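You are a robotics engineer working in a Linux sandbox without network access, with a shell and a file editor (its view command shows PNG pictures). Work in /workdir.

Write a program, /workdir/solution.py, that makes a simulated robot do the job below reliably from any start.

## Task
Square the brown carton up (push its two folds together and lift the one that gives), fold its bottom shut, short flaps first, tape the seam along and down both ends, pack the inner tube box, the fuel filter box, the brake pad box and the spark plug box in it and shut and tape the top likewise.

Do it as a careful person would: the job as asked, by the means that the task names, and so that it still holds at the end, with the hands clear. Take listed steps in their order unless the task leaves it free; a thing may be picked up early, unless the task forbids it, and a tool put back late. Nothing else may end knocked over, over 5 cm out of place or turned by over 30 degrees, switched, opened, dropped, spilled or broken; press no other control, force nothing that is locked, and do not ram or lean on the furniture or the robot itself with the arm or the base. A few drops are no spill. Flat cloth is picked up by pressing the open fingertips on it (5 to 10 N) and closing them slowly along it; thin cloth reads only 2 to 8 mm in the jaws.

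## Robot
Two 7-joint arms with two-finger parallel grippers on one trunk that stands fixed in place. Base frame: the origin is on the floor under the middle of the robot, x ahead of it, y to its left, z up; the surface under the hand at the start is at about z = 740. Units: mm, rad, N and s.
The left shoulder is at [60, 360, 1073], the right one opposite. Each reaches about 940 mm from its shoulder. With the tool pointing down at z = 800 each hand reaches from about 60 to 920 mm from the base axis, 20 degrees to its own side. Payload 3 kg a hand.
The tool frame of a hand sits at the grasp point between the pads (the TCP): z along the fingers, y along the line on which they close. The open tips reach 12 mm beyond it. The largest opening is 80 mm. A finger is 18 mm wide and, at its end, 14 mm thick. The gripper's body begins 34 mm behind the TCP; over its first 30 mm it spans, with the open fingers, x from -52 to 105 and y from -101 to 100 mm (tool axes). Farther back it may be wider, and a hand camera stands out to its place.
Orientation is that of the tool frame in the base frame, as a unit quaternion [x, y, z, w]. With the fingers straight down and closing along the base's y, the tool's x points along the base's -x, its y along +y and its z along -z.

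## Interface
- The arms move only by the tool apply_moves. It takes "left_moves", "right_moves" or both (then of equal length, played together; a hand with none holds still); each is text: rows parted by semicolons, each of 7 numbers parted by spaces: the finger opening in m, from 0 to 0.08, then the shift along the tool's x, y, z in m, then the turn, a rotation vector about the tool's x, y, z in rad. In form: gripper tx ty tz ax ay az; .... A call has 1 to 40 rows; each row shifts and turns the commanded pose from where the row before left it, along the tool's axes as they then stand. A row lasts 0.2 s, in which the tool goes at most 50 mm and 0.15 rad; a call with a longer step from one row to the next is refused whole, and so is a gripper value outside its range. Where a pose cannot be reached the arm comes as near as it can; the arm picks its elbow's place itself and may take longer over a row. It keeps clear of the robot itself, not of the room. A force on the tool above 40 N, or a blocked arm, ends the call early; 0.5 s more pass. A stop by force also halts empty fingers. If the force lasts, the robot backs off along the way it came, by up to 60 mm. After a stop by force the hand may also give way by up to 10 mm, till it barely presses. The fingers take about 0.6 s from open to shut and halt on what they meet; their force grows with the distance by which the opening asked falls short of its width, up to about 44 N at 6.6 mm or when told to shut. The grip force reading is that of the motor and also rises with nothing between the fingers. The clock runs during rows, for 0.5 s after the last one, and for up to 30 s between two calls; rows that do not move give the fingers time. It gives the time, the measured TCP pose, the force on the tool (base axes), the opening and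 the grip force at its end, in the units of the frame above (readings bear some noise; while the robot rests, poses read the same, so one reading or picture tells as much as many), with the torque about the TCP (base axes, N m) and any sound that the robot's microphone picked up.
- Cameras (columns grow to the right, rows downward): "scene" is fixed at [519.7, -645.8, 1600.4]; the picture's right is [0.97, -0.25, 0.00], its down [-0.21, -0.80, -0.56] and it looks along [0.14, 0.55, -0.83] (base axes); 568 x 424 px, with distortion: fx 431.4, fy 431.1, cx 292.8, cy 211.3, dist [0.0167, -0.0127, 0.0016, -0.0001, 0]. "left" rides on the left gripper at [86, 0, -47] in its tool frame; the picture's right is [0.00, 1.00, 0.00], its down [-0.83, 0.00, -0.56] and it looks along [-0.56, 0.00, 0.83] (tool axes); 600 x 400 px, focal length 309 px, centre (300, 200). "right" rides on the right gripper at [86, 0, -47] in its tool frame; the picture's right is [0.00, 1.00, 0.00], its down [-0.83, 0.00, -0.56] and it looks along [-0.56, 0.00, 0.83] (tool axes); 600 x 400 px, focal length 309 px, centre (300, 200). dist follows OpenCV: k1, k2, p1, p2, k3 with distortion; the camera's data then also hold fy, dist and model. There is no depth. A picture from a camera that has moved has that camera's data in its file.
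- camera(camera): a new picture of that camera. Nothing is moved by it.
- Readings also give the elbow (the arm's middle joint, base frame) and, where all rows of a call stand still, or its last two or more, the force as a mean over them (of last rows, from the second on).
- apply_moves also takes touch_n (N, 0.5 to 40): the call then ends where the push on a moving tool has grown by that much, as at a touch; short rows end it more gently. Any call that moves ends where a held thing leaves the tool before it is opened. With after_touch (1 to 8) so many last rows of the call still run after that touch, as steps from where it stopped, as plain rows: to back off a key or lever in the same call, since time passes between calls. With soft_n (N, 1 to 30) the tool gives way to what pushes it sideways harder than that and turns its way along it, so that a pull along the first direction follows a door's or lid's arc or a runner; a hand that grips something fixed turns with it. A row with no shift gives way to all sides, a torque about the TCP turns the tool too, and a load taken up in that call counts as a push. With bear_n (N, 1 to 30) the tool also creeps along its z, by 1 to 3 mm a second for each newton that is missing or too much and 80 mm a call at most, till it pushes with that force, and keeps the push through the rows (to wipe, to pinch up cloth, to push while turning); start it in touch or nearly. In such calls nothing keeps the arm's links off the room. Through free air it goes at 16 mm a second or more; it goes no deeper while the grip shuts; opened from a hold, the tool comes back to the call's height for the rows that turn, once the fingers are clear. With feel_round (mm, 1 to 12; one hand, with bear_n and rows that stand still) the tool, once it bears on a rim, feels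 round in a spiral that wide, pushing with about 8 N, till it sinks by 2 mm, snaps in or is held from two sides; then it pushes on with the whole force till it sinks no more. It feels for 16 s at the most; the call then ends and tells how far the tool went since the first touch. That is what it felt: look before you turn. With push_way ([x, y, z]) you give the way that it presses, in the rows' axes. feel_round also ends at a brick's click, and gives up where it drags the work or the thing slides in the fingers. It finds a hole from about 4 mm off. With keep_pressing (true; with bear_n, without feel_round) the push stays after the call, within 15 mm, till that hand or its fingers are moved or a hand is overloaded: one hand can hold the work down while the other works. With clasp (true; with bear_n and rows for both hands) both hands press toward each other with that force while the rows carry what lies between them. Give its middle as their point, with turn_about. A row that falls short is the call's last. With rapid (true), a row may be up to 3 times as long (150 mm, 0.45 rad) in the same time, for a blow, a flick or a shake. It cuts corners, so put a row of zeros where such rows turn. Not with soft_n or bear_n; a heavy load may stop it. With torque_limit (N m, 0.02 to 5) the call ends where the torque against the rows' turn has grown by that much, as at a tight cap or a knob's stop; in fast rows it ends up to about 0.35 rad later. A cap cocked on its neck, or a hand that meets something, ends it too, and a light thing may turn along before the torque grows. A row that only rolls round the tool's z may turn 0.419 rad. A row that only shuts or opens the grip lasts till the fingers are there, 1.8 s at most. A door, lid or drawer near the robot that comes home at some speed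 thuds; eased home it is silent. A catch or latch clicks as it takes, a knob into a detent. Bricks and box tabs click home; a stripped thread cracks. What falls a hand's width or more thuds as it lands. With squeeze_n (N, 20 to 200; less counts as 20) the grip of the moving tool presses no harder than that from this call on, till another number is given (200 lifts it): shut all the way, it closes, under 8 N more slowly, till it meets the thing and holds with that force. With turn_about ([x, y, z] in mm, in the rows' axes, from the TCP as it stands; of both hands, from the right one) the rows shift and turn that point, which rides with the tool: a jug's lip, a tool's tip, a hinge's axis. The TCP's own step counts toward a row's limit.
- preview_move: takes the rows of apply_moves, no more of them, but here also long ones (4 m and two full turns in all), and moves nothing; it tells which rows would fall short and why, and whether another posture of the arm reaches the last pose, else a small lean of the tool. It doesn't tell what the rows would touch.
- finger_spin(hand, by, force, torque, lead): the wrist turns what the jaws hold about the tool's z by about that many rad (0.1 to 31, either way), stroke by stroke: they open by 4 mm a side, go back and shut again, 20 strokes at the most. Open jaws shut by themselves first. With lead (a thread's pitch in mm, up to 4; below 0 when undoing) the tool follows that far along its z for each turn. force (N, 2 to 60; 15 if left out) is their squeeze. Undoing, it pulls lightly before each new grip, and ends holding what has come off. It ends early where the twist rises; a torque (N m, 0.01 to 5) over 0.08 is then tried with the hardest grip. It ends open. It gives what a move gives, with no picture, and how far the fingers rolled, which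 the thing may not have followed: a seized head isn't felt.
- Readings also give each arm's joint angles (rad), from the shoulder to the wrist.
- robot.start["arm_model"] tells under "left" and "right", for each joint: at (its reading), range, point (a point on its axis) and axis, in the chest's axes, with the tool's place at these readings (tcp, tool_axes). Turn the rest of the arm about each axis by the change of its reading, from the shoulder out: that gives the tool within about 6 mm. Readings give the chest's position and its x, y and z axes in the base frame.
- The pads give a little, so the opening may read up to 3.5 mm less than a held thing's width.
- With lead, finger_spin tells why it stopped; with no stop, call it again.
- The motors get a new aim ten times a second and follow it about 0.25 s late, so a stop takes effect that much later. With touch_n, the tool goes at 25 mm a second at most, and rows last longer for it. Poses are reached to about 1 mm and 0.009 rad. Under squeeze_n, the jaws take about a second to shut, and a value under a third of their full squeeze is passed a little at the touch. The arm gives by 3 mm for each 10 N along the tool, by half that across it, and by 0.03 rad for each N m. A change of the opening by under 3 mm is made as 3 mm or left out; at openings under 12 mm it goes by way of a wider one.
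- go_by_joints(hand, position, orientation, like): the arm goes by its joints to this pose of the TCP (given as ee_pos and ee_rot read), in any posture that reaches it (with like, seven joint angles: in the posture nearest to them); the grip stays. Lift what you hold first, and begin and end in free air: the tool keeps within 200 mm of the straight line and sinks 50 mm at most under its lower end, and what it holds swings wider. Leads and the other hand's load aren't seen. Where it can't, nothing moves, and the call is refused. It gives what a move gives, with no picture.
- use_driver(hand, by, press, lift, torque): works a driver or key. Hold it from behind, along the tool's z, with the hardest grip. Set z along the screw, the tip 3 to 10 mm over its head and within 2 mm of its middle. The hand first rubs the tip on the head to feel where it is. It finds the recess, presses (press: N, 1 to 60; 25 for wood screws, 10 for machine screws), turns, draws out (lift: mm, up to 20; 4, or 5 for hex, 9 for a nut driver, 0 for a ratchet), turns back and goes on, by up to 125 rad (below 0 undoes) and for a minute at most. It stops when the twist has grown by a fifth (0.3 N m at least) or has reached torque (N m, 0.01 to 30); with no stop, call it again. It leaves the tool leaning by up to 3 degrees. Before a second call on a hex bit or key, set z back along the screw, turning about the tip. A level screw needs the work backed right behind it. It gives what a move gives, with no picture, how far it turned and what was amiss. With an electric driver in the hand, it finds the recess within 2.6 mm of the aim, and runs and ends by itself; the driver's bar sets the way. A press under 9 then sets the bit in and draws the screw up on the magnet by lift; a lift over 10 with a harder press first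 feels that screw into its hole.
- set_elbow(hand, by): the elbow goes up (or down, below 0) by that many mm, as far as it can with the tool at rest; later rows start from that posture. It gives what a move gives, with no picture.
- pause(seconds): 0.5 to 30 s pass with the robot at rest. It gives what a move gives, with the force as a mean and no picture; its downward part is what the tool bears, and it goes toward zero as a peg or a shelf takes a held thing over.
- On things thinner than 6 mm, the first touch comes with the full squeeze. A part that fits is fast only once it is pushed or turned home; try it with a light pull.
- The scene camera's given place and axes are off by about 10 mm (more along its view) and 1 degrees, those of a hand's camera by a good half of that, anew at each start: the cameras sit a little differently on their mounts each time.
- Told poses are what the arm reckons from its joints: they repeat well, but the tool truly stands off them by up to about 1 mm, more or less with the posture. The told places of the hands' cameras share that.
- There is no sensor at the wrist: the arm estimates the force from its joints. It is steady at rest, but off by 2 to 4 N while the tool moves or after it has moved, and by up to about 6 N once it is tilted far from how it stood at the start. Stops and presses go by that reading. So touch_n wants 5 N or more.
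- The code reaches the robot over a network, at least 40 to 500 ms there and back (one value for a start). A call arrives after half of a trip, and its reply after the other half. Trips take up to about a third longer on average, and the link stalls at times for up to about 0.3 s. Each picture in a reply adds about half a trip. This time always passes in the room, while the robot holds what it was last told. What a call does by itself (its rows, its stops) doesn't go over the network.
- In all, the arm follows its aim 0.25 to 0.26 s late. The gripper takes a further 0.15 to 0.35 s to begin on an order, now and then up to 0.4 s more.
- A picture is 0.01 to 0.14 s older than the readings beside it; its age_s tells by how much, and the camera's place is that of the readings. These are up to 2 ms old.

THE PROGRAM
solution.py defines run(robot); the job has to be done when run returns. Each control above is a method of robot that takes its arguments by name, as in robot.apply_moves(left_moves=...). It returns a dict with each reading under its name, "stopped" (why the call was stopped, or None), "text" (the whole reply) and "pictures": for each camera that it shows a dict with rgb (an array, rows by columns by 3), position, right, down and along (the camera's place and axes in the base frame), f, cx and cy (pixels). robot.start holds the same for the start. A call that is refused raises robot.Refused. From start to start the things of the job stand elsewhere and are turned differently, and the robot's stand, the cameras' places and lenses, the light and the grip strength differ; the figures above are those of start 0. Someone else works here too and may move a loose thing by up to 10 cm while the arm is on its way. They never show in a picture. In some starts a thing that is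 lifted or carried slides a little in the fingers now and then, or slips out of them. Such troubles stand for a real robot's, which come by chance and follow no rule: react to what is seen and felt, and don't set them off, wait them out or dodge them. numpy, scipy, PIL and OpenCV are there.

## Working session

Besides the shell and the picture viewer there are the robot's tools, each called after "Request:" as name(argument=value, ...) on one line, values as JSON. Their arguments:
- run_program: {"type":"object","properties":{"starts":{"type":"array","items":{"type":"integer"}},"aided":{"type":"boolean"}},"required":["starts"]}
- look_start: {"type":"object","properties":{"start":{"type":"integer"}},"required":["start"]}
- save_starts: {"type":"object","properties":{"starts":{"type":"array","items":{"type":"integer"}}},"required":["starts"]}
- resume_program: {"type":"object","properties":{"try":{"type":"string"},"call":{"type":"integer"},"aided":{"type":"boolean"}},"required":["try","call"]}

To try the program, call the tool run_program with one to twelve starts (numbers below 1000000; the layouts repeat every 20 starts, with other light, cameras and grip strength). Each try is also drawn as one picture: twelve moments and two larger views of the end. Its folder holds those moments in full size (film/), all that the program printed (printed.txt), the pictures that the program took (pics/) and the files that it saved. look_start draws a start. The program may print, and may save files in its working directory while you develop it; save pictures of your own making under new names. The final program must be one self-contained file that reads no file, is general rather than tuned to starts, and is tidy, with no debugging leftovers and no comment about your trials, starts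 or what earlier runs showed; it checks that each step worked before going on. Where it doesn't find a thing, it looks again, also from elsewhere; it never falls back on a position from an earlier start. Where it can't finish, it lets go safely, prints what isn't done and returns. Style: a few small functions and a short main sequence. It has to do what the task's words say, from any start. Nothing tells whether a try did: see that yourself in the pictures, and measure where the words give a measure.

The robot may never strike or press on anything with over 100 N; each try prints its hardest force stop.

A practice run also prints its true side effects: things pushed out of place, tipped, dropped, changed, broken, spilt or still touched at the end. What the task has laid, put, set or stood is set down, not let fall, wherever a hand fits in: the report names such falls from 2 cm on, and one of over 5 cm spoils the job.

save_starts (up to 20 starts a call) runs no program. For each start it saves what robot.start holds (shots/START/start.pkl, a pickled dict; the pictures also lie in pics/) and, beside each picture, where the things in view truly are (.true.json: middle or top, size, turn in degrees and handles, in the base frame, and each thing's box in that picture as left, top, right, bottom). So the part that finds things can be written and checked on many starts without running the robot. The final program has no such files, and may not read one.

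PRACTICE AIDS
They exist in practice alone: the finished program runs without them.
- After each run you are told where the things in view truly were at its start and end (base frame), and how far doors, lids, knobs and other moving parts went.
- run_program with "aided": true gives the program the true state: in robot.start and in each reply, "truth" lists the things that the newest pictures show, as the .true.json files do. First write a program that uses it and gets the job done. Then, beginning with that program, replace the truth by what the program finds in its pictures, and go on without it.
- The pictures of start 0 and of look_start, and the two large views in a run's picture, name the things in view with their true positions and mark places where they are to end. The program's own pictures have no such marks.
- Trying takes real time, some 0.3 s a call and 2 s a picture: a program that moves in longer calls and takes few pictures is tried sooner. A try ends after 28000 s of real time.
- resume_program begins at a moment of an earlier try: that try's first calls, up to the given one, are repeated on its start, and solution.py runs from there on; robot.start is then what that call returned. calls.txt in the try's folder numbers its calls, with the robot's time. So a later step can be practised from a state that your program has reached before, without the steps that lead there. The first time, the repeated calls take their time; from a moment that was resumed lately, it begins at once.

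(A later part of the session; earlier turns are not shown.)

```bash
cd /workdir; cat src/a_core.py src/b_things.py src/c_poses.py
```

```text
"""Squares a flat carton up, tapes its bottom, packs four boxes and tapes its top.

Lengths are in mm, angles in degrees (joints in rad), poses are 4 x 4 matrices in the base frame.
"""
import cv2
import numpy as np
from scipy.optimize import least_squares
from scipy.spatial import cKDTree
from scipy.spatial.distance import cdist
from scipy.spatial.transform import Rotation

HANDS = ('left', 'right')
SIDE = {'left': 1, 'right': -1}
OTHER = {'left': 'right', 'right': 'left'}
X, Y, Z = np.eye(3)
TABLE = 740.0


class Trouble(Exception):
    """A step has not worked."""


class Failure(Exception):
    """The job cannot be finished."""


# ---------------------------------------------------------------- geometry

def unit(v):
    return np.asarray(v, float) / np.linalg.norm(v)


def sin(deg):
    return np.sin(np.radians(deg))


def cos(deg):
    return np.cos(np.radians(deg))


def rot(vec):
    return cv2.Rodrigues(np.array(vec, float))[0]


def rotvec(R):
    return cv2.Rodrigues(np.ascontiguousarray(R))[0].ravel()


def pose(p=(0, 0, 0), R=np.eye(3)):
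    T = np.eye(4)
    T[:3, :3], T[:3, 3] = R, p
    return T


def shift(x=0, y=0, z=0):
    return pose((x, y, z))


def turn(axis, deg):
    return pose(R=rot(np.radians(deg) * np.asarray(axis)))


def inv(T):
    return pose(-T[:3, :3].T @ T[:3, 3], T[:3, :3].T)


def apply(T, points):
    return np.asarray(points, float) @ T[:3, :3].T + T[:3, 3]


def tool(point, along, camera_side, at=(0, 0, 0)):
    """The tool pose that has its point `at` on `point`, with the fingers `along` a direction."""
    z = unit(along)
    x = unit(camera_side - z * (z @ camera_side))
    R = np.column_stack([x, np.cross(z, x), z])
    return pose(np.asarray(point, float) - R @ at, R)


def between(A, B, s):
    R = A[:3, :3] @ rot(s * rotvec(A[:3, :3].T @ B[:3, :3]))
    return pose(A[:3, 3] + s * (B[:3, 3] - A[:3, 3]), R)


def gap(A, B):
    """The distance (mm) and the angle (rad) between two poses."""
    return np.linalg.norm(A[:3, 3] - B[:3, 3]), np.linalg.norm(rotvec(A[:3, :3].T @ B[:3, :3]))


def raised(T, height):
    return shift(z=max(0, TABLE + height - T[2, 3])) @ T


def together(steps):
    """Both hands' paths from a list of their poses."""
    return {h: [step[h] for step in steps] for h in HANDS}


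# ---------------------------------------------------------------- the arms

# Balls (x, y, z, radius) that cover a hand with its wrist, and a forearm (back from the wrist, towards its inner side).
HAND_BALLS = np.array([(0, 0, -230, 48), (0, 0, -180, 48), (0, 0, -130, 48), (0, -65, -70, 38), (0, 65, -70, 38), (88, 0, -66, 22)])
FOREARM_BALLS = np.array([(390, 0, 85), (300, 0, 60), (240, 0, 60), (170, 75, 40), (110, 75, 40), (50, 75, 40), (0, 75, 52), (0, 0, 52)])


def hand_balls(T):
    return np.c_[apply(T, HAND_BALLS[:, :3]), HAND_BALLS[:, 3]]


class Arm:
    """A model of one arm that follows a path as the real one does (damped least squares)."""

    def __init__(self, start, hand):
        model, chest = start['arm_model'][hand], np.array(start['chest position'])
        self.side, self.at = SIDE[hand], np.array(model['at'])
        self.low, self.high = np.array(model['range']).T
        self.points = np.array(model['point']) + chest
        self.axes = np.array([unit(a) for a in model['axis']])
        self.cross = np.array([np.cross(np.eye(3), a) for a in self.axes])
        self.tcp = pose(np.array(model['tcp']) + chest, rot(rotvec(np.array(model['tool_axes']).T)))
        self.neighbour = np.zeros((1, 4))       # the balls of the other arm

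    def forward(self, q):
        """The tool's pose and each joint's point and axis."""
        d = (q - self.at)[:, None, None]
        T = np.tile(np.eye(4), (7, 1, 1))
        T[:, :3, :3] += np.sin(d) * self.cross + (1 - np.cos(d)) * self.cross @ self.cross
        T[:, :3, 3] = self.points - np.einsum('nij,nj->ni', T[:, :3, :3], self.points)
        for i in range(1, 7):
            T[i] = T[i - 1] @ T[i]
        points = np.einsum('nij,nj->ni', T[:, :3, :3], self.points) + T[:, :3, 3]
        return T[6] @ self.tcp, points, np.einsum('nij,nj->ni', T[:, :3, :3], self.axes)

    def solve(self, goal, q, rounds=40, weight=1.0):
        """Joint angles near q for a pose, or None. With weight 0 only the position counts."""
        for _ in range(rounds):
            T, points, axes = self.forward(q)
            miss = np.r_[(goal[:3, 3] - T[:3, 3]) / 300, weight * rotvec(goal[:3, :3] @ T[:3, :3].T)]
            if np.abs(miss).max() < 1e-3:
                return q
            arm = (T[:3, 3] - points) / 300
            J = np.vstack([(axes[:, [1, 2, 0]] * arm[:, [2, 0, 1]] - axes[:, [2, 0, 1]] * arm[:, [1, 2, 0]]).T, weight * axes.T])
            step = J.T @ np.linalg.solve(J @ J.T + 1e-3 * np.eye(6), miss)
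            free = (q + step > self.low) & (q + step < self.high)
            if not free.all():
                J = J * free
                step = J.T @ np.linalg.solve(J @ J.T + 1e-3 * np.eye(6), miss)
            q = np.clip(q + step * 0.4 / max(0.4, np.abs(step).max()), self.low, self.high)
        return None

    def forearm(self, points, axes):
        return np.c_[points[5] + self.side * FOREARM_BALLS[:, :2] @ (axes[4], -axes[5]), FOREARM_BALLS[:, 2]]

    def ease(self, q):
        """How far (about in rad) a posture is from joint limits, the table, the trunk and the shoulder's housing.
        It counts for less where the forearm is near the other arm."""
        T, points, axes = self.forward(q)
        elbow, wrist, camera = points[3], points[5], apply(T, (108, 0, -25)) - points[1]
        housing = np.linalg.norm(camera - axes[1] * np.clip(camera @ axes[1], -85, 85))
        own = min(0.5, (q - self.low).min(), (self.high - q).min(), q[3] - 0.6, (elbow[2] - 950) / 250,
                  (self.side * elbow[1] - 60) / 250, (wrist[2] - 850) / 100, (housing - 80) / 150)
        balls = self.forearm(points, axes)
        apart = (cdist(balls[:, :3], self.neighbour[:, :3]) - balls[:, 3:] - self.neighbour[:, 3]).min()
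        return own * np.interp(apart, (-60, 0, 50), (0.02, 0.2, 1))

    def follow(self, q, path):
        """The least ease on a path that begins in the posture q (below 0: not all is reached), and the last posture."""
        A, least = self.forward(q)[0], self.ease(q)
        for B in path:
            mm, rad = gap(A, B)
            count = int(max(mm / 60, rad / 0.25)) + 1
            for k in range(1, count + 1):
                q = self.solve(between(A, B, k / count), q, 10)
                if q is None:
                    return -9.0, None
                least = min(least, self.ease(q))
            A = B
        return least, q

    def best_posture(self, path, q, tries=40):
        """The posture in which to begin a path, preferring those near q, and its ease."""
        rng = np.random.default_rng(0)
        seeds = [q] + list(rng.uniform([-1.2, -0.3, -1.2, 1, -2, 0.2, -3.6], [1.2, 1.2, 1.2, 2.8, 2, 2.5, 2], (tries, 7)))
        found, best = [], (-np.inf, None, -9.0)
        for seed in seeds:
            new = self.solve(path[0], seed)
            if new is not None and all(np.abs(new - old).max() > 0.25 for old in found):
                found.append(new)
                ease = self.follow(new, path[1:])[0]
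                score = ease - 0.025 * np.abs(new - q).sum()
                if score > best[0]:
                    best = score, new, ease
        return best[1:]

    def above(self, T, height):
        """The pose over T at some height, moved towards the shoulder or away from it as the arm's reach asks."""
        T = raised(T, height)
        for _ in range(30):
            wrist = apply(inv(T), self.points[1]) + 210 * Z
            reach = np.hypot(np.hypot(*wrist[:2]) - 88, wrist[2])
            if 290 < reach < 690:
                break
            T = pose(10 * np.sign(reach - 500) * unit((self.points[1] - T[:3, 3]) * (1, 1, 0))) @ T
        return T


class Rig:
    """The robot, with the poses and openings that its hands were last told."""

    def __init__(self, robot):
        self.robot, self.now = robot, robot.start
        self.arm = {h: Arm(robot.start, h) for h in HANDS}
        self.aim = {h: self.pose(h) for h in HANDS}
        self.jaw = {h: min(80.0, self.width(h)) for h in HANDS}

    def pose(self, hand):
        return pose(self.now[hand + '_ee_pos'], Rotation.from_quat(self.now[hand + '_ee_rot']).as_matrix())

    def joints(self, hand):
        return np.array(self.now[hand + '_joint angles'])

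    def force(self, hand):
        return np.array(self.now[hand + '_contact_force'])

    def width(self, hand):
        return self.now[hand + '_gripper_width']

    def holds(self, hand):
        return self.jaw[hand] == 0 and self.width(hand) > 10

    def heard(self, sound):
        return any(sound in line for line in self.now['text'].splitlines() if line.startswith('heard'))

    def rows(self, hand, path):
        rows = []
        for A, B in zip([self.aim[hand]] + path, path):
            D = inv(A) @ B
            rows.append(' '.join('%.6f' % v for v in (self.jaw[hand] / 1000, *D[:3, 3] / 1000, *rotvec(D[:3, :3]))))
        return '; '.join(rows)

    def move(self, step=35, swing=0.13, rest=0, options=None, **paths):
        """Moves one hand or both in step through their poses. Tells whether the move was cut short."""
        paths = {h: list(p) if np.ndim(p) == 3 else [p] for h, p in paths.items()}
        fine = {h: [self.aim[h]] for h in paths}
        for goals in zip(*paths.values()):
            legs = {h: (fine[h][-1], goal) for h, goal in zip(paths, goals)}
            count = int(max(max(mm / step, rad / swing) for mm, rad in (gap(*leg) for leg in legs.values()))) + 1
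            for h, leg in legs.items():
                fine[h] += [between(*leg, k / count) for k in range(1, count + 1)]
        fine = {h: p[1:] + p[-1:] * rest for h, p in fine.items()}
        for first in range(0, len(next(iter(fine.values()))), 40):
            part = {h: p[first:first + 40] for h, p in fine.items()}
            self.now = self.robot.apply_moves(**{h + '_moves': self.rows(h, p) for h, p in part.items()}, **(options or {}))
            cut = self.now['stopped'] or 'out of reach' in self.now['text']
            for h, p in part.items():
                self.aim[h] = self.pose(h) if cut else p[-1]
            if cut:
                return True
        return False

    def go(self, *args, **paths):
        """A move that nothing should cut short."""
        if self.move(*args, **paths):
            raise Trouble(self.now['stopped'] or 'a pose is out of reach')

    def grip(self, squeeze=None, **openings):
        self.jaw.update(openings)
        self.move(options=squeeze and {'squeeze_n': squeeze}, **{h: self.aim[h] for h in openings})

    def hop(self, hand, T, q):
        self.now = self.robot.go_by_joints(hand=hand, position=T[:3, 3].tolist(), like=q.tolist(),
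                                           orientation=Rotation.from_matrix(T[:3, :3]).as_quat().tolist())
        self.aim[hand] = self.pose(hand)
        if self.now['stopped']:
            raise Trouble(self.now['stopped'])

    def swing_to(self, hand, T, q, depth=0):
        """Goes by the joints to the pose T in the posture q, halving the way where the hand would sink or the arm refuses."""
        arm, half, middle = self.arm[hand], (self.joints(hand) + q) / 2, between(self.aim[hand], T, 0.5)
        if depth == 3 or arm.forward(half)[0][2, 3] > middle[2, 3] - 40:
            try:
                return self.hop(hand, T, q)
            except self.robot.Refused:
                if depth == 3:
                    raise Trouble('the %s arm finds no way' % hand)
        level = arm.solve(middle, half, weight=0.0)
        half = half if level is None else level
        self.swing_to(hand, arm.forward(half)[0], half, depth + 1)
        self.swing_to(hand, T, q, depth + 1)

    def minding(self, hand, beside=()):
        """A hand's arm, which knows where the other arm is and in which poses the other hand is going to be."""
        other = self.arm[OTHER[hand]]
        T, points, axes = other.forward(self.joints(OTHER[hand]))
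        self.arm[hand].neighbour = np.vstack([other.forearm(points, axes)] + [hand_balls(B) for B in list(beside) or [T]])
        return self.arm[hand]

    def travel(self, hand, path, height, beside=()):
        """Goes by way of a safe height to the path's first pose, in a posture that suits all of the path.
        The posture is changed higher up, since the hand swings out as it does so."""
        arm = self.minding(hand, beside)
        self.aim[hand] = self.pose(hand)
        up, over, higher, high = (arm.above(T, z) for z in (height, height + 80) for T in (self.aim[hand], path[0]))
        ease = arm.follow(self.joints(hand), [up, over] + path)[0]
        q, best = (None, -9) if ease > 0.3 else arm.best_posture([high, over] + path, self.joints(hand))
        if max(ease, best) < 0:
            raise Trouble('the %s arm does not reach' % hand)
        if ease > min(best - 0.1, 0.3):
            self.go(48, **{hand: [up, over, path[0]]})
        else:
            rise = [up, higher] if arm.follow(self.joints(hand), [up, higher])[0] > 0.08 else [up]
            if self.move(48, **{hand: rise}) and self.now['stopped']:
                raise Trouble(self.now['stopped'])
            self.swing_to(hand, high, q)
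            self.go(48, **{hand: [over, path[0]]})

    def bring(self, paths, height, jaw):
        """Both hands travel to the start of their paths."""
        self.jaw.update(left=jaw, right=jaw)
        for hand in HANDS:
            self.travel(hand, paths[hand], height, paths[OTHER[hand]])

    def let_go(self):
        """What a hand still holds is lowered until it rests. Then the hands rise."""
        for hand in reversed(HANDS):
            if self.holds(hand):
                here = self.pose(hand)
                self.move(10, options={'touch_n': 8}, **{hand: shift(z=TABLE + 15 - here[2, 3]) @ here})
                self.grip(**{hand: min(80, self.width(hand) + 10)})
            self.move(**{hand: self.arm[hand].above(self.aim[hand], 300)})


def persistent(step):
    """A step that has not worked is begun anew, after the hands have let go."""
    def attempts(rig, *args):
        for _ in range(6):
            try:
                return step(rig, *args)
            except Trouble as trouble:
                why = str(trouble)
                print('Trying again: %s.' % why)
                rig.let_go()
        raise Failure(why)
    return attempts


# ---------------------------------------------------------------- the things
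# A shape is a list of convex parts, each given by its corners. Its frame lies on the table.

LONG, SHORT, FLAP, CARD = 210.0, 150.0, 75.0, 3.5
FLOOR = 2 * CARD
HINGE = {'bottom': 187.0, 'top': 112.5}     # the height of the long flaps' hinges with that side up
BOXES = {'inner tube box': ('blue', (105, 50, 44)), 'fuel filter box': ('green', (75, 42, 40)),
         'brake pad box': ('red', (80, 52, 22)), 'spark plug box': ('yellow', (88, 28, 26))}


def block(xs, ys, zs):
    return np.array([(x, y, z) for x in xs for y in ys for z in zs], float)


def drum(x, y, radius, zs):
    return np.array([(x + radius * cos(a), y + radius * sin(a), z) for a in range(0, 360, 15) for z in zs])


def box_shape(length, width, height, base=0):
    return lambda: [block((-length / 2, length / 2), (-width / 2, width / 2), (base, base + height))]


def box_sides(length, width, height):
    return box_shape(length, width, height), box_shape(length, height, width), box_shape(width, height, length)


def gun_shape(roll=0, spin=0, height=29):
    """The tape gun, with its frame under the roll's middle and x towards the roller. Unturned, it lies on its good side."""
    plate = np.array([(x, y, z) for x, y in ((-70, -39), (-71, 19), (27, 20), (105, -52), (99, -61)) for z in (-29, -27)])
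    parts = [drum(0, 0, 54, (-24.5, 24)), block((-189, -59.5), (-37.5, -15.5), (-13, 12)), drum(104.5, -59.2, 12, (-26.5, 25)), plate]
    parts = [apply(shift(z=height) @ turn(X, roll) @ turn(Z, spin), part) for part in parts]
    return lambda: parts


def gun_sides():
    """The gun on its good side, turned over, and standing on either edge."""
    return gun_shape(), gun_shape(180, 0, 27), gun_shape(-90, -21.2, 54), gun_shape(90, 6.5, 59)


def flat_shape():
    """The flat carton, with its frame on the crease that rests on the table and y towards the left fold."""
    return [block((-131, 131), (0, 207), (0, CARD)), block((-131, 131), (-148, 60), (9, 12.7)), block((-128.5, 128.5), (60, 207), (5, 9))]


def shut_shape(side, skew, *flaps):
    """The carton with its bottom or its top up and shut, and x along its long side. Its corners are out of square by the skew."""
    walls = block((-LONG / 2 - CARD, LONG / 2 + CARD), (-SHORT / 2 - CARD, SHORT / 2 + CARD), (0, HINGE[side] + 1))
    return lambda: [part @ np.array([[1, 0, 0], [sin(skew), cos(skew), 0], [0, 0, 1]]) for part in (walls, *flaps)]


def open_shape(side):
    """The same with the upper flaps (both short ones, the left and the right one) folded inward by their angles."""
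    def shape(skew, short, left, right):
        flaps = []
        for s, angle in ((1, left), (-1, right)):
            flaps.append(apply(shift(s * LONG / 2, 0, HINGE[side] - CARD) @ turn(Y, -s * short), block((0, s * CARD), (-71, 71), (0, FLAP))))
            flaps.append(apply(shift(0, s * SHORT / 2, HINGE[side]) @ turn(X, s * angle), block((-103, 103), (0, s * CARD), (0, FLAP))))
        return shut_shape(side, skew, *flaps)()
    return shape


def lying_shape(far):
    """The carton on a short wall, leaning to the left by the skew. It reaches `far` beyond its walls' middle."""
    def shape(skew):
        corners = block((-130, far), (-SHORT / 2 - CARD, SHORT / 2 + CARD), (0, LONG + 2 * CARD))
        return [corners @ np.array([[1, 0, 0], [0, 1, 0], [0, sin(skew), cos(skew)]])]
    return shape


def solid(xs, ys, zs, spacing=12):
    """Points all through a block."""
    return block(*(np.linspace(a, b, int(abs(b - a) / spacing) + 2) for a, b in (xs, ys, zs)))


def hand_points(jaw):
    """Points all through a hand, in its tool frame: body, camera, bracket, wrist and fingers."""
    parts = [((-20, 20), (-102, 102), (-105, -34)), ((20, 106), (-12, 12), (-82, -50)), ((-52, -20), (-17, 17), (-82, -46)),
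             ((-45, 45), (-45, 45), (-260, -105), 20)]
    for s in (1, -1):
        parts += [((-9, 9), (s * jaw / 2, s * (jaw / 2 + 14)), (-10, 12), 7), ((-10, 10), (s * jaw / 2, s * (jaw / 2 + 25)), (-34, -12), 7)]
    return np.vstack([solid(*part) for part in parts])


class Thing:
    """A thing on the table, with a shape for each side that it may lie on. Its state is x, y, yaw and the
    angles that its shape takes."""

    def __init__(self, name, colour, *sides):
        self.name, self.colour, self.sides, self.shape, self.state = name, colour, sides, sides[0], np.zeros(3)
        self.ground = 'bare'        # the colour that it is seen against

    @property
    def size(self):
        return np.ptp(self.shape()[0], axis=0)

    @property
    def frame(self):
        return place(*self.state[:3])

    def become(self, shape, frame, *angles):
        self.shape, self.state = shape, np.r_[frame[:2, 3], np.degrees(np.arctan2(frame[1, 0], frame[0, 0])), angles]

    def parts(self, state=None):
        state = self.state if state is None else state
        T = place(*state[:3])
        return [apply(T, part) for part in self.shape(*state[3:])]


def place(x, y, yaw):
    return pose((x, y, TABLE)) @ turn(Z, yaw)


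# ---------------------------------------------------------------- hand poses on the carton
# `rim` is the standing carton's frame at the height of its long flaps' hinges.

# A quarter turn away from the robot: the middle's height before and after, the spot to hold, the hands' lean and slope.
FLIPS = {'stand': (108.5, 130.5, (0, 45), -58, 14), 'tip': (130.5, 108.5, (-30, 20), -58, 0), 'right': (108.5, 59, (-38, 55), -75, 14)}

# A finger's way round a flap: the flap's angle, the distance from the hinge and the finger's outward lean.
SHORT_ARC = ((-12, 58, 3), (0, 58, 3), (20, 56, 5), (40, 52, 9), (60, 48, 12), (90, 42, 15), (130, 42, 13), (90, 42, 15), (55, 48, 12))
LONG_ARC = ((-66, 92, 30), (-72, 64, 30), (-56, 58, 30), (-35, 58, 25), (-15, 58, 20), (0, 58, 20), (20, 56, 20), (40, 52, 25),
            (60, 48, 30), (75, 46, 30), (88, 46, 30))
END_ARC = ((125, 100), (125, 52), (40, 46), (22, 35), (7, 21), (2, 10), (0, 0), (0, -9))      # the y and z of end_hold


def lifted(poses, mm):
    return {h: shift(z=mm) @ T for h, T in poses.items()}


def station(spot, hand):
    """A pose beside the work spot in which the hand's camera sees all of the carton."""
    out = SIDE[hand] * spot[:3, 1]
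    return tool(spot[:3, 3] + 250 * out + 290 * Z, -Z * cos(14) - out * sin(14), out)


def drag_poses(edge, z):
    """Both hands with their fingertips on top of the flat carton."""
    return {'left': edge @ tool((0, 165, z), -Z * cos(15) - Y * sin(15), Y, at=(-9, 0, 12)),
            'right': edge @ tool((0, -80, z), -Z, -Y, at=(0, 0, 12))}


def fold_poses(edge, left, right, leans=(0, 0), press=0.0):
    """Both hands with the sides of their fingers on the two folds. `edge` is the frame of the crease that rests
    on the table; the long wall rises from it to the left by the angle `left`, the short one by `right`."""
    skin = CARD * sin((left + right) / 2) - press
    folds = (0, LONG * cos(left) + skin, 5 + LONG * sin(left)), (0, -SHORT * cos(right) - skin, 6 + SHORT * sin(right))
    return {h: edge @ tool(fold, (0, -SIDE[h] * sin(lean), -cos(lean)), SIDE[h] * Y, at=(-9, 0, 8))
            for h, fold, lean in zip(HANDS, folds, leans)}


def opening_stages(edge, spot):
    """The carton opens past square, so that its creases set, on its way to the spot, and lies down there on a
    short wall. Each stage holds the arguments of fold_poses."""
    last = spot @ shift(y=SHORT / 2 + 1)
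    stages = [(between(edge, last, (1 - cos(a)) / (1 - cos(66.5))), a, a, [np.clip(0.8 * a - 12, 0, 32)] * 2, max(0, 180 * cos(a) - 165))
              for a in (6, 10, 15, 22, 30, 37, 45, 52, 60, 64, 66.5)]
    return stages + [(last, left, right, (32, lean), 0) for left, right, lean in ((60, 55, 32), (62, 36, 28), (65, 24, 20), (68, 16, 20))]


def flip_poses(flip, here, there, angle, lift, squeeze):
    """Both hands with their fingertips on the long walls, `angle` degrees into a quarter turn from here to there."""
    before, after, (x, z), lean, slope = FLIPS[flip]
    middle = between(here, there, angle / 90) @ shift(z=before * cos(angle) + after * sin(angle) + lift) @ turn(Y, angle)
    top = X * sin(lean) + Z * cos(lean)
    return {h: middle @ tool((x, s * (SHORT / 2 + CARD - squeeze), z), -s * Y * cos(slope) - top * sin(slope), top, at=(9, 0, 12))
            for h, s in SIDE.items()}


def flip_way(flip, here, there):
    return [flip_poses(flip, here, there, angle, 12, 4) for angle in range(0, 91, 10)] + [flip_poses(flip, here, there, 90, 1, 4)]


def wall_poses(frame, z, gap):
    """Both hands from above, with their fingertips `gap` away from the long walls."""
    return {h: frame @ tool((0, s * (SHORT / 2 + CARD + gap), z), -s * Y - Z, s * Y, at=(-9, 0, 12)) for h, s in SIDE.items()}


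def flap_pose(hinge, out, camera_side, angle, radius, lean, finger=0.0, aside=0):
    """A fingertip (at the tool's y = `finger`) on the outside of a flap that is folded by `angle`."""
    along, face = Z * cos(angle) - out * sin(angle), out * cos(angle) + Z * sin(angle)
    T = tool(hinge + radius * along, -Z * cos(lean) - out * sin(lean) - aside, camera_side, at=(0, finger, 5))
    return pose(face * (CARD + np.abs(face @ T[:3, :3]) @ (9, 7, 7))) @ T


def short_flap_poses(rim, *arc):
    """The left hand's inner finger on the far short flap and the right one's on the near one."""
    return {h: rim @ flap_pose(s * X * LONG / 2 - Z * CARD, s * X, s * (Y * cos(10) + X * sin(10)), *arc, finger=-47, aside=0.45 * s * Y)
            for h, s in SIDE.items()}


def long_flap_pose(rim, hand, *arc):
    s = SIDE[hand]
    return rim @ flap_pose(np.array([18 - 28 * s, s * SHORT / 2, 0]), s * Y, s * Y, *arc)


def short_hold(rim, z, y=48):
    """The left hand with a finger on each short flap, clear of the right long flap's way."""
    return rim @ tool((0, y, z), -Z, Y, at=(0, 0, 12))


def end_hold(rim, z, y=0):
    """The left hand with a finger on each long flap, at their near end."""
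    return rim @ shift(-62, y, CARD + z) @ turn(Z, -35) @ turn(Y, -25) @ tool((0, 0, 0), -Z, -X, at=(9, 0, 12))


def side_hold(rim, z):
    """The left hand with a finger on the left long flap, clear of the tape's way."""
    return rim @ shift(z=z) @ flap_pose(np.array([20, SHORT / 2, 0]), Y, -X, 90, 17, 42, finger=-47)


def step_aside(rim):
    return [end_hold(rim, 35), end_hold(rim, 70, 110), rim @ shift(y=50) @ inv(rim) @ side_hold(rim, 42), side_hold(rim, 12)]


def spread_poses(rim, angle):
    """Both hands on the insides of the long flaps, which are bent outward by `angle`."""
    lean = 15 if angle < 30 else 5
    return {h: rim @ tool((0, s * (SHORT / 2 + 58 * sin(angle)), 58 * cos(angle)), -Z * cos(lean) - s * Y * sin(lean), s * Y, at=(9, 0, 12))
            for h, s in SIDE.items()}


# Ways to hold a box by one end: the hand's tilt, and how far in from the end and down from the top it grips.
BOX_GRIPS = ((0, 25, 2), (24, 14, 7), (35, 6, 3))
# Each box's lane (its y in the carton) and the grip that suits its layer.
PACKING = {'inner tube box': (-25, 1), 'fuel filter box': (30, 2), 'brake pad box': (-25, 0), 'spark plug box': (30, 0)}


def box_grip(box, tilt, inward, down):
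    length, _, height = box.size
    return tool((inward - length / 2, 0, height - down), X * sin(tilt) - Z * cos(tilt), X)


def box_ways(grip):
    return [[turn(Z, end) @ grip] for end in (0, 180)]


def shove_pose(thing, yaw, lean):
    """The shut fingers on top of a thing."""
    top = thing.frame @ shift(z=thing.shape()[0][:, 2].max())
    return top @ turn(Z, yaw) @ turn(Y, lean) @ tool((0, 0, 0), -Z, X, at=(9 * np.sign(lean), 0, 12))


def put_pose(frame, x, y):
    """The hand as deep in the carton as its body, which lies across the long walls, lets it go."""
    return frame @ tool((x, y, 81), -Z, -np.sign(x) * X)


def peer_pose(frame, x):
    """A pose from which the hand's camera sees all of the carton's floor."""
    return frame @ tool((28 * np.sign(x), 0, 262), -np.sign(x) * X * sin(15) - Z * cos(15), -np.sign(x) * X)


# The gun is held tilted, so that its handle's end rests against the hand's camera and its weight cannot turn it.
GUN_GRIP = shift(-78.5, -26.2, 27) @ turn(Y, -17) @ tool((0, 0, 0), -Z, -X)
ROLLER = np.array([105, -57.2, 29])
HANDLE = 22.0       # its width between the fingers
LEG = 52.0          # how far the tape runs down the ends

# The way of the handle's end (x, z, the fingers' tilt) when the gun is lifted till it hangs, and when it is laid down again.
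GUN_UP = ((-171, 28, 0), (-171, 330, 25), (-171, 330, 0))
GUN_DOWN = ((55, 330, 0), (55, 330, 25), *((116 - 287 * cos(a) + 28 * sin(a), 287 * sin(a) + 28 * cos(a), a / 3) for a in (72, 55, 35, 20, 8, 0)))
# The height and the tilt of a gun that is set on its edge, tipped over and left.
GUN_OVER = ((50, 0), (8, 0), (2, 25), (1, 48), (70, 48))


def hang_pose(face, camera_side, x, z, tilt):
    return tool((x, -26.5 * face, z), X * sin(tilt) - Z * cos(tilt), camera_side)


def roll_grip(tilt):
    """The fingers on the roll of a gun that stands on its edge and is tipped to the right."""
    return shift(y=-29) @ turn(X, tilt) @ tool((0, 29, 98), -Z, -X)


def roller_pose(rim, x, z, lean):
    """The right hand with the gun's roller at (x, z) across the seam and the handle leaning towards the robot."""
    return rim @ shift(x, 0, z) @ turn(Y, -lean) @ pose(R=np.column_stack([-Z, X, -Y])) @ pose(-ROLLER) @ GUN_GRIP


def roller_path(rim, way, step):
    """The poses in which the roller runs straight from one (x, z, lean) to the next."""
    legs = [np.linspace(a, b, int(np.abs(np.subtract(a, b) * (1, 1, 3)).max() / step) + 2)[1:] for a, b in zip(way, way[1:])]
    return [roller_pose(rim, *point) for point in np.vstack(legs)]
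```

```bash
cd /workdir; cat src/d_vision.py src/e_table.py
```

```text
# ---------------------------------------------------------------- seeing

class View:
    """A picture of a hand's camera with its colour masks. `mount` is that camera's error: a shift and a turn."""

    def __init__(self, picture, mount):
        self.mount, self.f, self.centre = mount, picture['f'], np.array([picture['cx'], picture['cy']]) - 0.5
        self.told = pose(picture['position'], np.column_stack([picture[k] for k in ('right', 'down', 'along')]))
        self.rgb = cv2.GaussianBlur(picture['rgb'].astype(np.float32), (0, 0), 0.7)
        light = np.log(self.rgb + 8)
        red, blue = light[..., 0] - light[..., 1], light[..., 2] - light[..., 1]
        teal = np.hypot(red + 0.34, blue - 0.02) < 0.16
        if teal.mean() > 0.03:      # the table's own colour takes the colour cast out
            red, blue = red - np.median(red[teal]) - 0.34, blue - np.median(blue[teal]) + 0.02
        hue, depth = np.degrees(np.arctan2(blue, red)), np.hypot(red, blue)
        bare = np.hypot(red + 0.34, blue - 0.02) < 0.13
        masks = {'bare': bare,
                 'brown': (hue > -76) & (hue < -40) & (depth > 0.15) & (depth < 0.62),
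                 'orange': (hue > -72) & (hue < -45) & (depth > 0.55),
                 'yellow': (hue > -105) & (hue < -74) & (depth > 0.4),
                 'green': (hue > -165) & (hue < -120) & (depth > 0.25) & ~bare,
                 'red': (np.abs(hue) < 18) & (depth > 0.25),
                 'blue': (hue > 105) & (hue < 155) & (blue > 0.22)}
        self.masks = {name: mask.astype(np.float32) for name, mask in masks.items()}

    def camera(self, mount=None):
        mount = self.mount if mount is None else mount
        return self.told @ pose(mount[:3], rot(np.radians(mount[3:])))

    def project(self, points, mount=None):
        seen = apply(inv(self.camera(mount)), points)
        return self.centre + self.f * seen[..., :2] / np.maximum(seen[..., 2:], 1)

    def read(self, image, pixels):
        """The image's values at these pixels; not a number outside the picture."""
        grid = np.clip(pixels, -9, 9999).astype(np.float32).reshape(-1, pixels.shape[-2], 2)
        values = cv2.remap(image, grid, None, cv2.INTER_LINEAR, borderValue=(np.nan,) * 3)
        return values.reshape(pixels.shape[:-1] + image.shape[2:])

    def body(self, thing):
        """The mask that is true all over a thing: printed ones are whatever is not their ground."""
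        return self.masks['brown'] if thing.colour == 'brown' else 1 - self.masks[thing.ground]

    def outline(self, parts, spacing=5):
        """Points along the outline of some parts, as weights of their corners, with the outward normals."""
        pixels = self.project(np.vstack(parts))
        cover, weights, normals, first = np.zeros(self.rgb.shape[:2], np.uint8), [], [], 0
        for part in parts:
            own = np.clip(pixels[first:first + len(part)], -3000, 3000)
            hull = first + cv2.convexHull(own.astype(np.float32), returnPoints=False).ravel()
            cv2.fillConvexPoly(cover, np.round(own[hull - first]).astype(np.int32), 1)
            first += len(part)
            for a, b in zip(hull, np.roll(hull, -1)):
                run = pixels[b] - pixels[a]
                count = min(80, int(np.hypot(*run) / spacing + 0.6))
                for share in (np.arange(count) + 0.5) / max(count, 1):
                    weights.append(np.bincount([a, b], [1 - share, share], len(pixels)))
                    normals.append(unit((run[1], -run[0])))
        weights, normals = np.reshape(weights, (-1, len(pixels))), np.reshape(normals, (-1, 2))
        if not len(weights):
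            return weights, normals
        clear = self.read(cover.astype(np.float32), self.project(weights @ np.vstack(parts)) + 2.5 * normals) < 0.1
        return weights[clear], normals[clear]

    def edges(self, thing, reach):
        """The thing's edges within `reach` pixels of its outline: the outline's weights and normals, where each
        edge was found, and the number of points at which the picture speaks against the outline."""
        parts = thing.parts()
        weights, normals = self.outline(parts)
        if not len(weights):
            return weights, normals, normals, 0
        pixels, steps = self.project(weights @ np.vstack(parts)), np.arange(-reach - 4, reach + 5)
        lines = pixels[:, None] + steps[:, None] * normals[:, None]
        body, rows = self.read(self.body(thing), lines), np.arange(len(lines))[:, None]
        drop = np.nan_to_num(body[:, 1:-7] + body[:, 2:-6] - body[:, 6:-2] - body[:, 7:-1]) / 2
        best = np.argmax(drop - 0.3 * np.abs(steps[4:-4]) / reach, 1)[:, None]
        slope = np.nan_to_num(np.square(np.diff(self.read(self.rgb, lines), axis=1)).sum(2))
        near = best + np.arange(1, 7)
        sharp = slope[rows, near] ** 2 + 1e-6
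        offset = (sharp * (steps[near] + 0.5)).sum(1) / sharp.sum(1)
        found = drop[rows, best][:, 0] > 0.6
        inside = self.read(self.masks[thing.ground], pixels - (reach + 2) * normals)
        outside = self.read(self.masks[thing.colour], pixels + (reach + 2) * normals)
        against = np.sum(~found & ((inside > 0.5) | (outside > 0.5)))
        return weights[found], normals[found], (pixels + offset[:, None] * normals)[found], against


def refine(things, views, reaches=(9, 5, 3), mounts=()):
    """Fits the things' outlines to the edges in the views; the mounts that are given are fitted along with them."""
    unknowns = [thing.state for thing in things] + list(mounts)
    first, cuts = np.concatenate(unknowns), np.cumsum([len(u) for u in unknowns])[:-1]
    prior = np.concatenate([thing.state for thing in things] + [0 * m for m in mounts])
    spread = np.concatenate([np.full(len(thing.state), 30.0) for thing in things] + [[3, 3, 6, 0.3, 0.3, 0.3]] * len(mounts))

    def misses(values):
        for unknown, value in zip(unknowns, np.split(values, cuts)):
            unknown[:] = value
        corners = {thing: np.vstack(thing.parts()) for thing in things}
        return np.concatenate([((view.project(weights @ corners[thing]) - pixels) * normals).sum(1)
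                               for thing, view, weights, normals, pixels, _ in edges] + [(values - prior) / spread])

    for reach in reaches:
        edges = [(thing, view, *view.edges(thing, reach)) for thing in things for view in views]
        first = least_squares(misses, first, loss='cauchy', f_scale=reach / 4, x_scale=spread, max_nfev=8, diff_step=None).x
        misses(first)


def agreement(thing, views):
    """The share of the thing's outline that the views bear out."""
    middle = np.vstack(thing.parts()).mean(0)
    edges = [view.edges(thing, int(np.clip(3 * view.f / np.linalg.norm(view.told[:3, 3] - middle), 2, 5))) for view in views]
    found, against = sum(len(e[0]) for e in edges), sum(e[3] for e in edges)
    return found / (found + against + 6)


def rough_states(thing, views, span, yaws):
    """The states within `span` of the present one, best first, in which the thing's outline best fits the masks."""
    steps = np.linspace(-span, span, 2 * min(14, int(span / 3)) + 1)
    shifts = block(steps, steps, [0])
    ranked = []
    for yaw in yaws:
        state = thing.state + np.eye(len(thing.state))[2] * yaw
        parts, score = thing.parts(state), np.zeros(len(shifts))
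        for view in views:
            weights, normals = view.outline(parts, 12)
            if len(weights):
                pixels = view.project(weights @ np.vstack(parts) + shifts[:, None])
                for depth in (2, 5, 9):
                    drop = view.read(view.body(thing), pixels - depth * normals) - view.read(view.body(thing), pixels + depth * normals)
                    own = view.read(view.masks[thing.colour], pixels - depth * normals)
                    score += np.nan_to_num(drop + 0.3 * own).sum(1)
        state[:2] += shifts[np.argmax(score), :2]
        ranked.append((score.max(), state))
    return [state for _, state in sorted(ranked, key=lambda entry: -entry[0])]


def search(thing, views, span, yaws):
    """Looks for a thing around its state and tells how well the best fit agrees with the views."""
    fits = []
    for state in rough_states(thing, views, span, yaws)[:2]:
        thing.state = state
        refine([thing], views)
        fits.append((agreement(thing, views), thing.state))
    fit, thing.state = max(fits, key=lambda entry: entry[0])
    return fit


CELL = 5
GRID = np.stack(np.meshgrid(np.arange(150, 1150, CELL), np.arange(-1000, 550, CELL), [TABLE], indexing='ij'), -1)[:, :, 0]


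def top_view(views, colour, height=0):
    """For each cell of the table: in how many views a colour shows at that height, and how many views show the cell."""
    values = np.array([view.read(view.masks[colour], view.project(GRID + height * Z)) for view in views])
    return np.nansum(values, 0), np.isfinite(values).sum(0)


def share(views, colour, height, size):
    """The share of a colour in the square of that size around each cell."""
    count, seen = top_view(views, colour, height)
    return cv2.blur(count / np.maximum(seen, 1), (int(size / CELL),) * 2)


def footprint(parts):
    cells = np.zeros(GRID.shape[:2], np.uint8)
    for part in parts:
        corners = np.round((part[:, 1::-1] - GRID[0, 0, 1::-1]) / CELL * 4).astype(np.int32)
        cv2.fillConvexPoly(cells, cv2.convexHull(corners), 1, shift=2)
    return cells > 0


def grown(cells, mm):
    return cv2.distanceTransform((~cells).astype(np.uint8), cv2.DIST_L2, 5) * CELL <= mm


def table_top(views):
    """The cells that are seen bare, and the table: the convex area around the large patches of them."""
    bare = cv2.morphologyEx((top_view(views, 'bare')[0] > 0.7).astype(np.uint8), cv2.MORPH_OPEN, np.ones((3, 3)))
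    _, patches, stats, _ = cv2.connectedComponentsWithStats(bare)
    bare = (patches > 0) & (stats[patches, cv2.CC_STAT_AREA] > 600)
    if not bare.any():
        raise Trouble('the table is not in view')
    return bare, footprint([GRID[bare]])


def find(thing, views, area):
    """Looks for a thing all over an area, beginning where its colours are thickest."""
    top = thing.shape()[0][:, 2].max()
    if thing.colour == 'brown':
        score, middle, yaws = share(views, 'brown', top, 280), (0, 30), range(-42, 43, 7)
    elif thing.colour == 'orange':
        score, middle, yaws = share(views, 'orange', top, 110) * (share(views, 'blue', 40, 200) > 0.02), (0, 0), range(-180, 180, 8)
    else:
        score, middle, yaws = share(views, thing.colour, top, 60), (0, 0), range(-90, 90, 12)
    score, best = score * area, (0.0, thing.state)
    for _ in range(3):
        if best[0] < 0.7 and score.max() > 0.01:
            spot = GRID.reshape(-1, 3)[np.argmax(score)]
            score[np.linalg.norm(GRID - spot, axis=2) < 80] = 0
            thing.state = np.r_[spot[:2] - middle, 0]
            best = max(best, (search(thing, views, 45, yaws), thing.state), key=lambda entry: entry[0])
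    fit, thing.state = best
    return fit


def find_any_side(thing, views, area, shapes):
    fits = []
    for thing.shape in shapes:
        fits.append((find(thing, views, area), thing.shape, thing.state))
    fit, thing.shape, thing.state = max(fits, key=lambda entry: entry[0])
    return fit


# ---------------------------------------------------------------- what is where

SURVEY = [{h: tool((570, y, TABLE + 380), (-sin(15), 0, -cos(15)), -X) for h, y in zip(HANDS, (-40, -420))},
          {h: tool((600, y, TABLE + 330), (0, SIDE[h] * sin(18), -cos(18)), SIDE[h] * Y) for h, y in zip(HANDS, (70, -530))},
          {h: tool((560, y, TABLE + 190), -Z, SIDE[h] * Y - 0.5 * X) for h, y in zip(HANDS, (-60, -440))}]
OFFSETS = ((0, 0, 0), (-90, 40, 20), (60, -40, 40))
WORK_YAW = {'bottom': 20, 'taped': 14, 'top': 25}


def stacked(cells, height, spacing):
    return (GRID[cells] + np.arange(height, 0, -spacing)[:, None, None] * Z).reshape(-1, 3)


def filled(parts):
    """Points all through some parts and down to the table."""
    return np.vstack([stacked(footprint([part]), part[:, 2].max() - TABLE, 6) for part in parts])


def room_from(obstacles):
    """A function that tells how far some points stay from the obstacles' points, up to 25 mm."""
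    tree = cKDTree(obstacles, balanced_tree=False)
    return lambda points: min(25.0, tree.query(points, distance_upper_bound=25)[0].min())


class Table:
    """The table and the things on it, as the hands' cameras show them."""

    def __init__(self, rig):
        self.rig, self.mounts = rig, {h: np.zeros(6) for h in HANDS}
        self.carton, self.gun = Thing('carton', 'brown', flat_shape), Thing('tape gun', 'orange', *gun_sides())
        self.boxes = [Thing(name, colour, *box_sides(*size)) for name, (colour, size) in BOXES.items()]
        self.loose, self.packed = [self.gun] + self.boxes, []
        self.area = self.other = self.spot = self.origin = self.home = None

    def look(self, *hands):
        return [View(self.rig.robot.camera(camera=h)['pictures'][h], self.mounts[h]) for h in hands]

    def survey(self):
        """Finds all things, the table's outline and whatever else stands on it, and calibrates the cameras."""
        things, views = [self.carton] + self.loose, []
        for offset in OFFSETS:
            for poses in SURVEY:
                self.rig.move(48, **{h: shift(*offset) @ T for h, T in poses.items()})
                views = views[-5:] + self.look('left')
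                views = views[-5:] + self.look('right')
            bare, self.area = table_top(views)
            rest = self.area & (GRID[..., 1] > -800)
            for thing in things:
                find(thing, views, rest)
                rest &= ~grown(footprint(thing.parts()), 10)
            refine(things, views, (12, 8, 5, 3), list(self.mounts.values()))
            missing = [thing.name for thing in things if agreement(thing, views) < 0.65]
            if not missing:
                break
        else:
            raise Trouble('cannot find the ' + ', the '.join(missing))
        known = grown(footprint(self.carton.parts()), 12) | grown(footprint(sum((t.parts() for t in self.loose), [])), 30)
        other = self.area & ~bare & ~known & (top_view(views, 'bare')[1] > 1)
        other = cv2.morphologyEx(other.astype(np.uint8), cv2.MORPH_OPEN, np.ones((7, 7))) > 0
        depth = np.cumsum(other, axis=0) * other        # like a leaflet's stand, it rises from its near edge
        self.other = np.vstack([GRID[depth >= k] + 2 * CELL * k * Z for k in range(1, 28)])
        self.origin = self.home = self.gun.frame

    def room(self, *ignored, planned=()):
        """A function that tells how far some points stay from the things on the table and from some planned parts."""
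        parts = [part for thing in [self.carton] + self.loose if thing not in ignored for part in thing.parts()] + list(planned)
        return room_from(np.vstack([self.other] + [filled([part]) for part in parts]))

    def overhang(self, points):
        """How far some points lie beyond the table's outline."""
        cells = np.clip(np.round((points[:, :2] - GRID[0, 0, :2]) / CELL).astype(int), 0, np.array(self.area.shape) - 1)
        return CELL * cv2.distanceTransform((~self.area).astype(np.uint8), cv2.DIST_L2, 3)[tuple(cells.T)].max()

    def track(self, thing, views):
        """Brings a thing's state up to date. Tells whether the views show the thing."""
        before = thing.state.copy()
        refine([thing], views, (14, 8, 4, 3))
        if agreement(thing, views) < 0.7:
            thing.state = before.copy()
            if search(thing, views, 120, range(-36, 37, 9)) < 0.6:
                thing.state = before
                return False
        return True

    def check(self, thing, *hands):
        """Looks at a thing from where the hands are and, failing that, from elsewhere. Tells whether it was
        found where it was thought to be, with the hands unmoved."""
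        before = thing.frame
        if self.track(thing, self.look(*hands)):
            mm, rad = gap(before, thing.frame)
            return mm < 12 and rad < 0.12
        self.seek(thing, *hands)
        return False

    def look_from(self, poses, height):
        for hand, T in poses.items():
            self.rig.travel(hand, [self.rig.arm[hand].above(T, 0)], height)
        return self.look(*poses)

    def seek(self, thing, *hands):
        """Looks for a thing from several places: the carton near where it was, any other all over the table and
        then from right above."""
        for offset in OFFSETS:
            views = [view for poses in SURVEY[:2] for view in self.look_from({h: shift(*offset) @ poses[h] for h in hands}, 330)]
            if thing is self.carton:
                if self.track(thing, views):
                    return
            elif find_any_side(thing, views, self.area, thing.sides) > 0.4:
                hand = min(hands, key=lambda h: abs(thing.state[1] - SURVEY[0][h][1, 3]))
                views += self.look_from({hand: pose(thing.frame[:3, 3] + (20, 0, 360), SURVEY[0][hand][:3, :3])}, 330)
                self.rig.travel(hand, [SURVEY[1][hand]], 330)
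                if find_any_side(thing, views, grown(footprint(thing.parts()), 100), thing.sides) > 0.65:
                    return
        raise Trouble('cannot find the ' + thing.name)

    def stand(self, side):
        """Where the carton stands while this side is shut."""
        return self.spot @ turn(Z, WORK_YAW[side])

    def inspect(self, *others, hands=HANDS):
        """The hands look at the carton from beside it. Tells whether it is as it should be; else it is found in
        one of the other states, which are given as the arguments of `become`."""
        carton = self.carton
        expected = carton.shape, carton.frame, *carton.state[3:]
        for offset in OFFSETS:
            views, fits = self.look_from({h: shift(*offset) @ station(self.stand('bottom'), h) for h in hands}, 290), []
            for state in (expected, *others):
                carton.become(*state)
                if self.track(carton, views):
                    fits.append((agreement(carton, views) + 0.1 * (state is expected), state is expected, carton.shape, carton.state))
                    if fits[-1][0] > 0.95:
                        break
            if fits:
                _, well, carton.shape, carton.state = max(fits, key=lambda entry: entry[0])
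                return well
        raise Failure('cannot make the carton out')


# ---------------------------------------------------------------- planning

def swept(steps, jaw):
    """The points that the hands pass through in some steps."""
    hand = hand_points(jaw)
    return np.vstack([apply(T, hand) for poses in steps for T in poses.values()])


def thinned(points, spacing=8):
    return points[np.unique(np.round(points / spacing), axis=0, return_index=True)[1]]


def work_points():
    """The space that the carton, the hands and the gun take up around the work spot, in its frame."""
    lying, bottom, taped, top = (turn(Z, yaw) for yaw in (0, WORK_YAW['bottom'], WORK_YAW['taped'], WORK_YAW['top']))
    steps = [flip_poses(flip, *ends, angle, 0, squeeze) for flip, *ends in (('stand', lying, bottom), ('tip', taped, lying), ('right', lying, top))
             for angle, squeeze in ((0, -30), (0, 4), (45, 4), (90, 4), (90, -25))]
    steps.append({'left': shift(y=70) @ flip_poses('stand', lying, bottom, 0, 0, -30)['left']})
    carton, gun = solid((-109, 109), (-79, 79), (0, 260)), solid((109, 232), (-30, 30), (100, 260))
    points = thinned(np.vstack([swept(steps, 44), solid((-135, 135), (-79, 79), (0, 260)), apply(top, carton), apply(top, gun)]))
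    return points[(points[:, 2] < 85) | (points[:, 0] > 120)]


def plan_spots(table):
    """Work spots that both arms reach for all steps: the best one, and then ever farther to the right."""
    room, points, options = table.room(table.carton, *table.loose), work_points(), []
    for x in range(490, 621, 10):
        for stretch in range(715, 776, 10):
            spot = place(x, 360 - np.sqrt(stretch ** 2 - (x - 60) ** 2), 0)
            strain = abs(stretch - 745) / 10 + abs(x - 550) / 20 + table.overhang(apply(spot, [(-105, 0, 0)])) / 2
            options.append((min(room(apply(spot, points)), 12) - strain, spot))
    spots = []
    for _, spot in sorted(options, key=lambda option: -option[0]):
        if not spots or spot[1, 3] < spots[-1][1, 3] - 12:
            spots.append(spot)
    return spots[:3]


def opening_points(edge, spot):
    """The space that the hands and the carton take up while it is opened from this place."""
    stages = opening_stages(edge, spot)[::2]
    hands = swept([fold_poses(edge, 0, 0, press=-7)] + [fold_poses(*stage) for stage in stages], 40)
    walls = [apply(T @ turn(X, angle), solid((-131, 131), (0, length), (0, 0)))
             for T, left, right, _, _ in [(edge, 0, 0, 0, 0)] + stages for angle, length in ((left, LONG), (-right, -SHORT))]
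    points = np.vstack([hands] + walls)
    return points[points[:, 2] < TABLE + 85]


def plan_edge(table):
    """The place for the flat carton that leaves room to open it and takes the least dragging."""
    room, edge, options = table.room(table.carton), table.carton.frame, []
    card = solid((-131, 131), (-SHORT, LONG), (8, 8))
    least = min(room(apply(edge, card)), 8) - 2
    yaw = table.carton.state[2]
    moves = [(x, y, a) for x in range(-120, 61, 15) for y in range(-90, 91, 15) for a in (0, -yaw / 2, -yaw, -10, 10)]
    for x, y, a in sorted(moves, key=lambda m: np.linalg.norm(np.multiply(m, (1, 1, 3)))):
        there = shift(x, y) @ edge @ turn(Z, a)
        stretch = np.linalg.norm(apply(there, (0, LONG, 0))[:2] - (60, 360))
        if stretch < 765 and table.overhang(apply(there, [(-70, -SHORT, 0), (-70, LONG, 0)])) < 25 \
                and min(room(apply(between(edge, there, s), card)) for s in (0.3, 0.6, 1)) > least:
            options.append((room(opening_points(there, table.spot)) - len(options) / 40, there))
            if options[-1][0] > 7 or len(options) > 150:
                break
    if not options:
        raise Trouble('there is no room for the carton')
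    return max(options, key=lambda option: option[0])[1]
```

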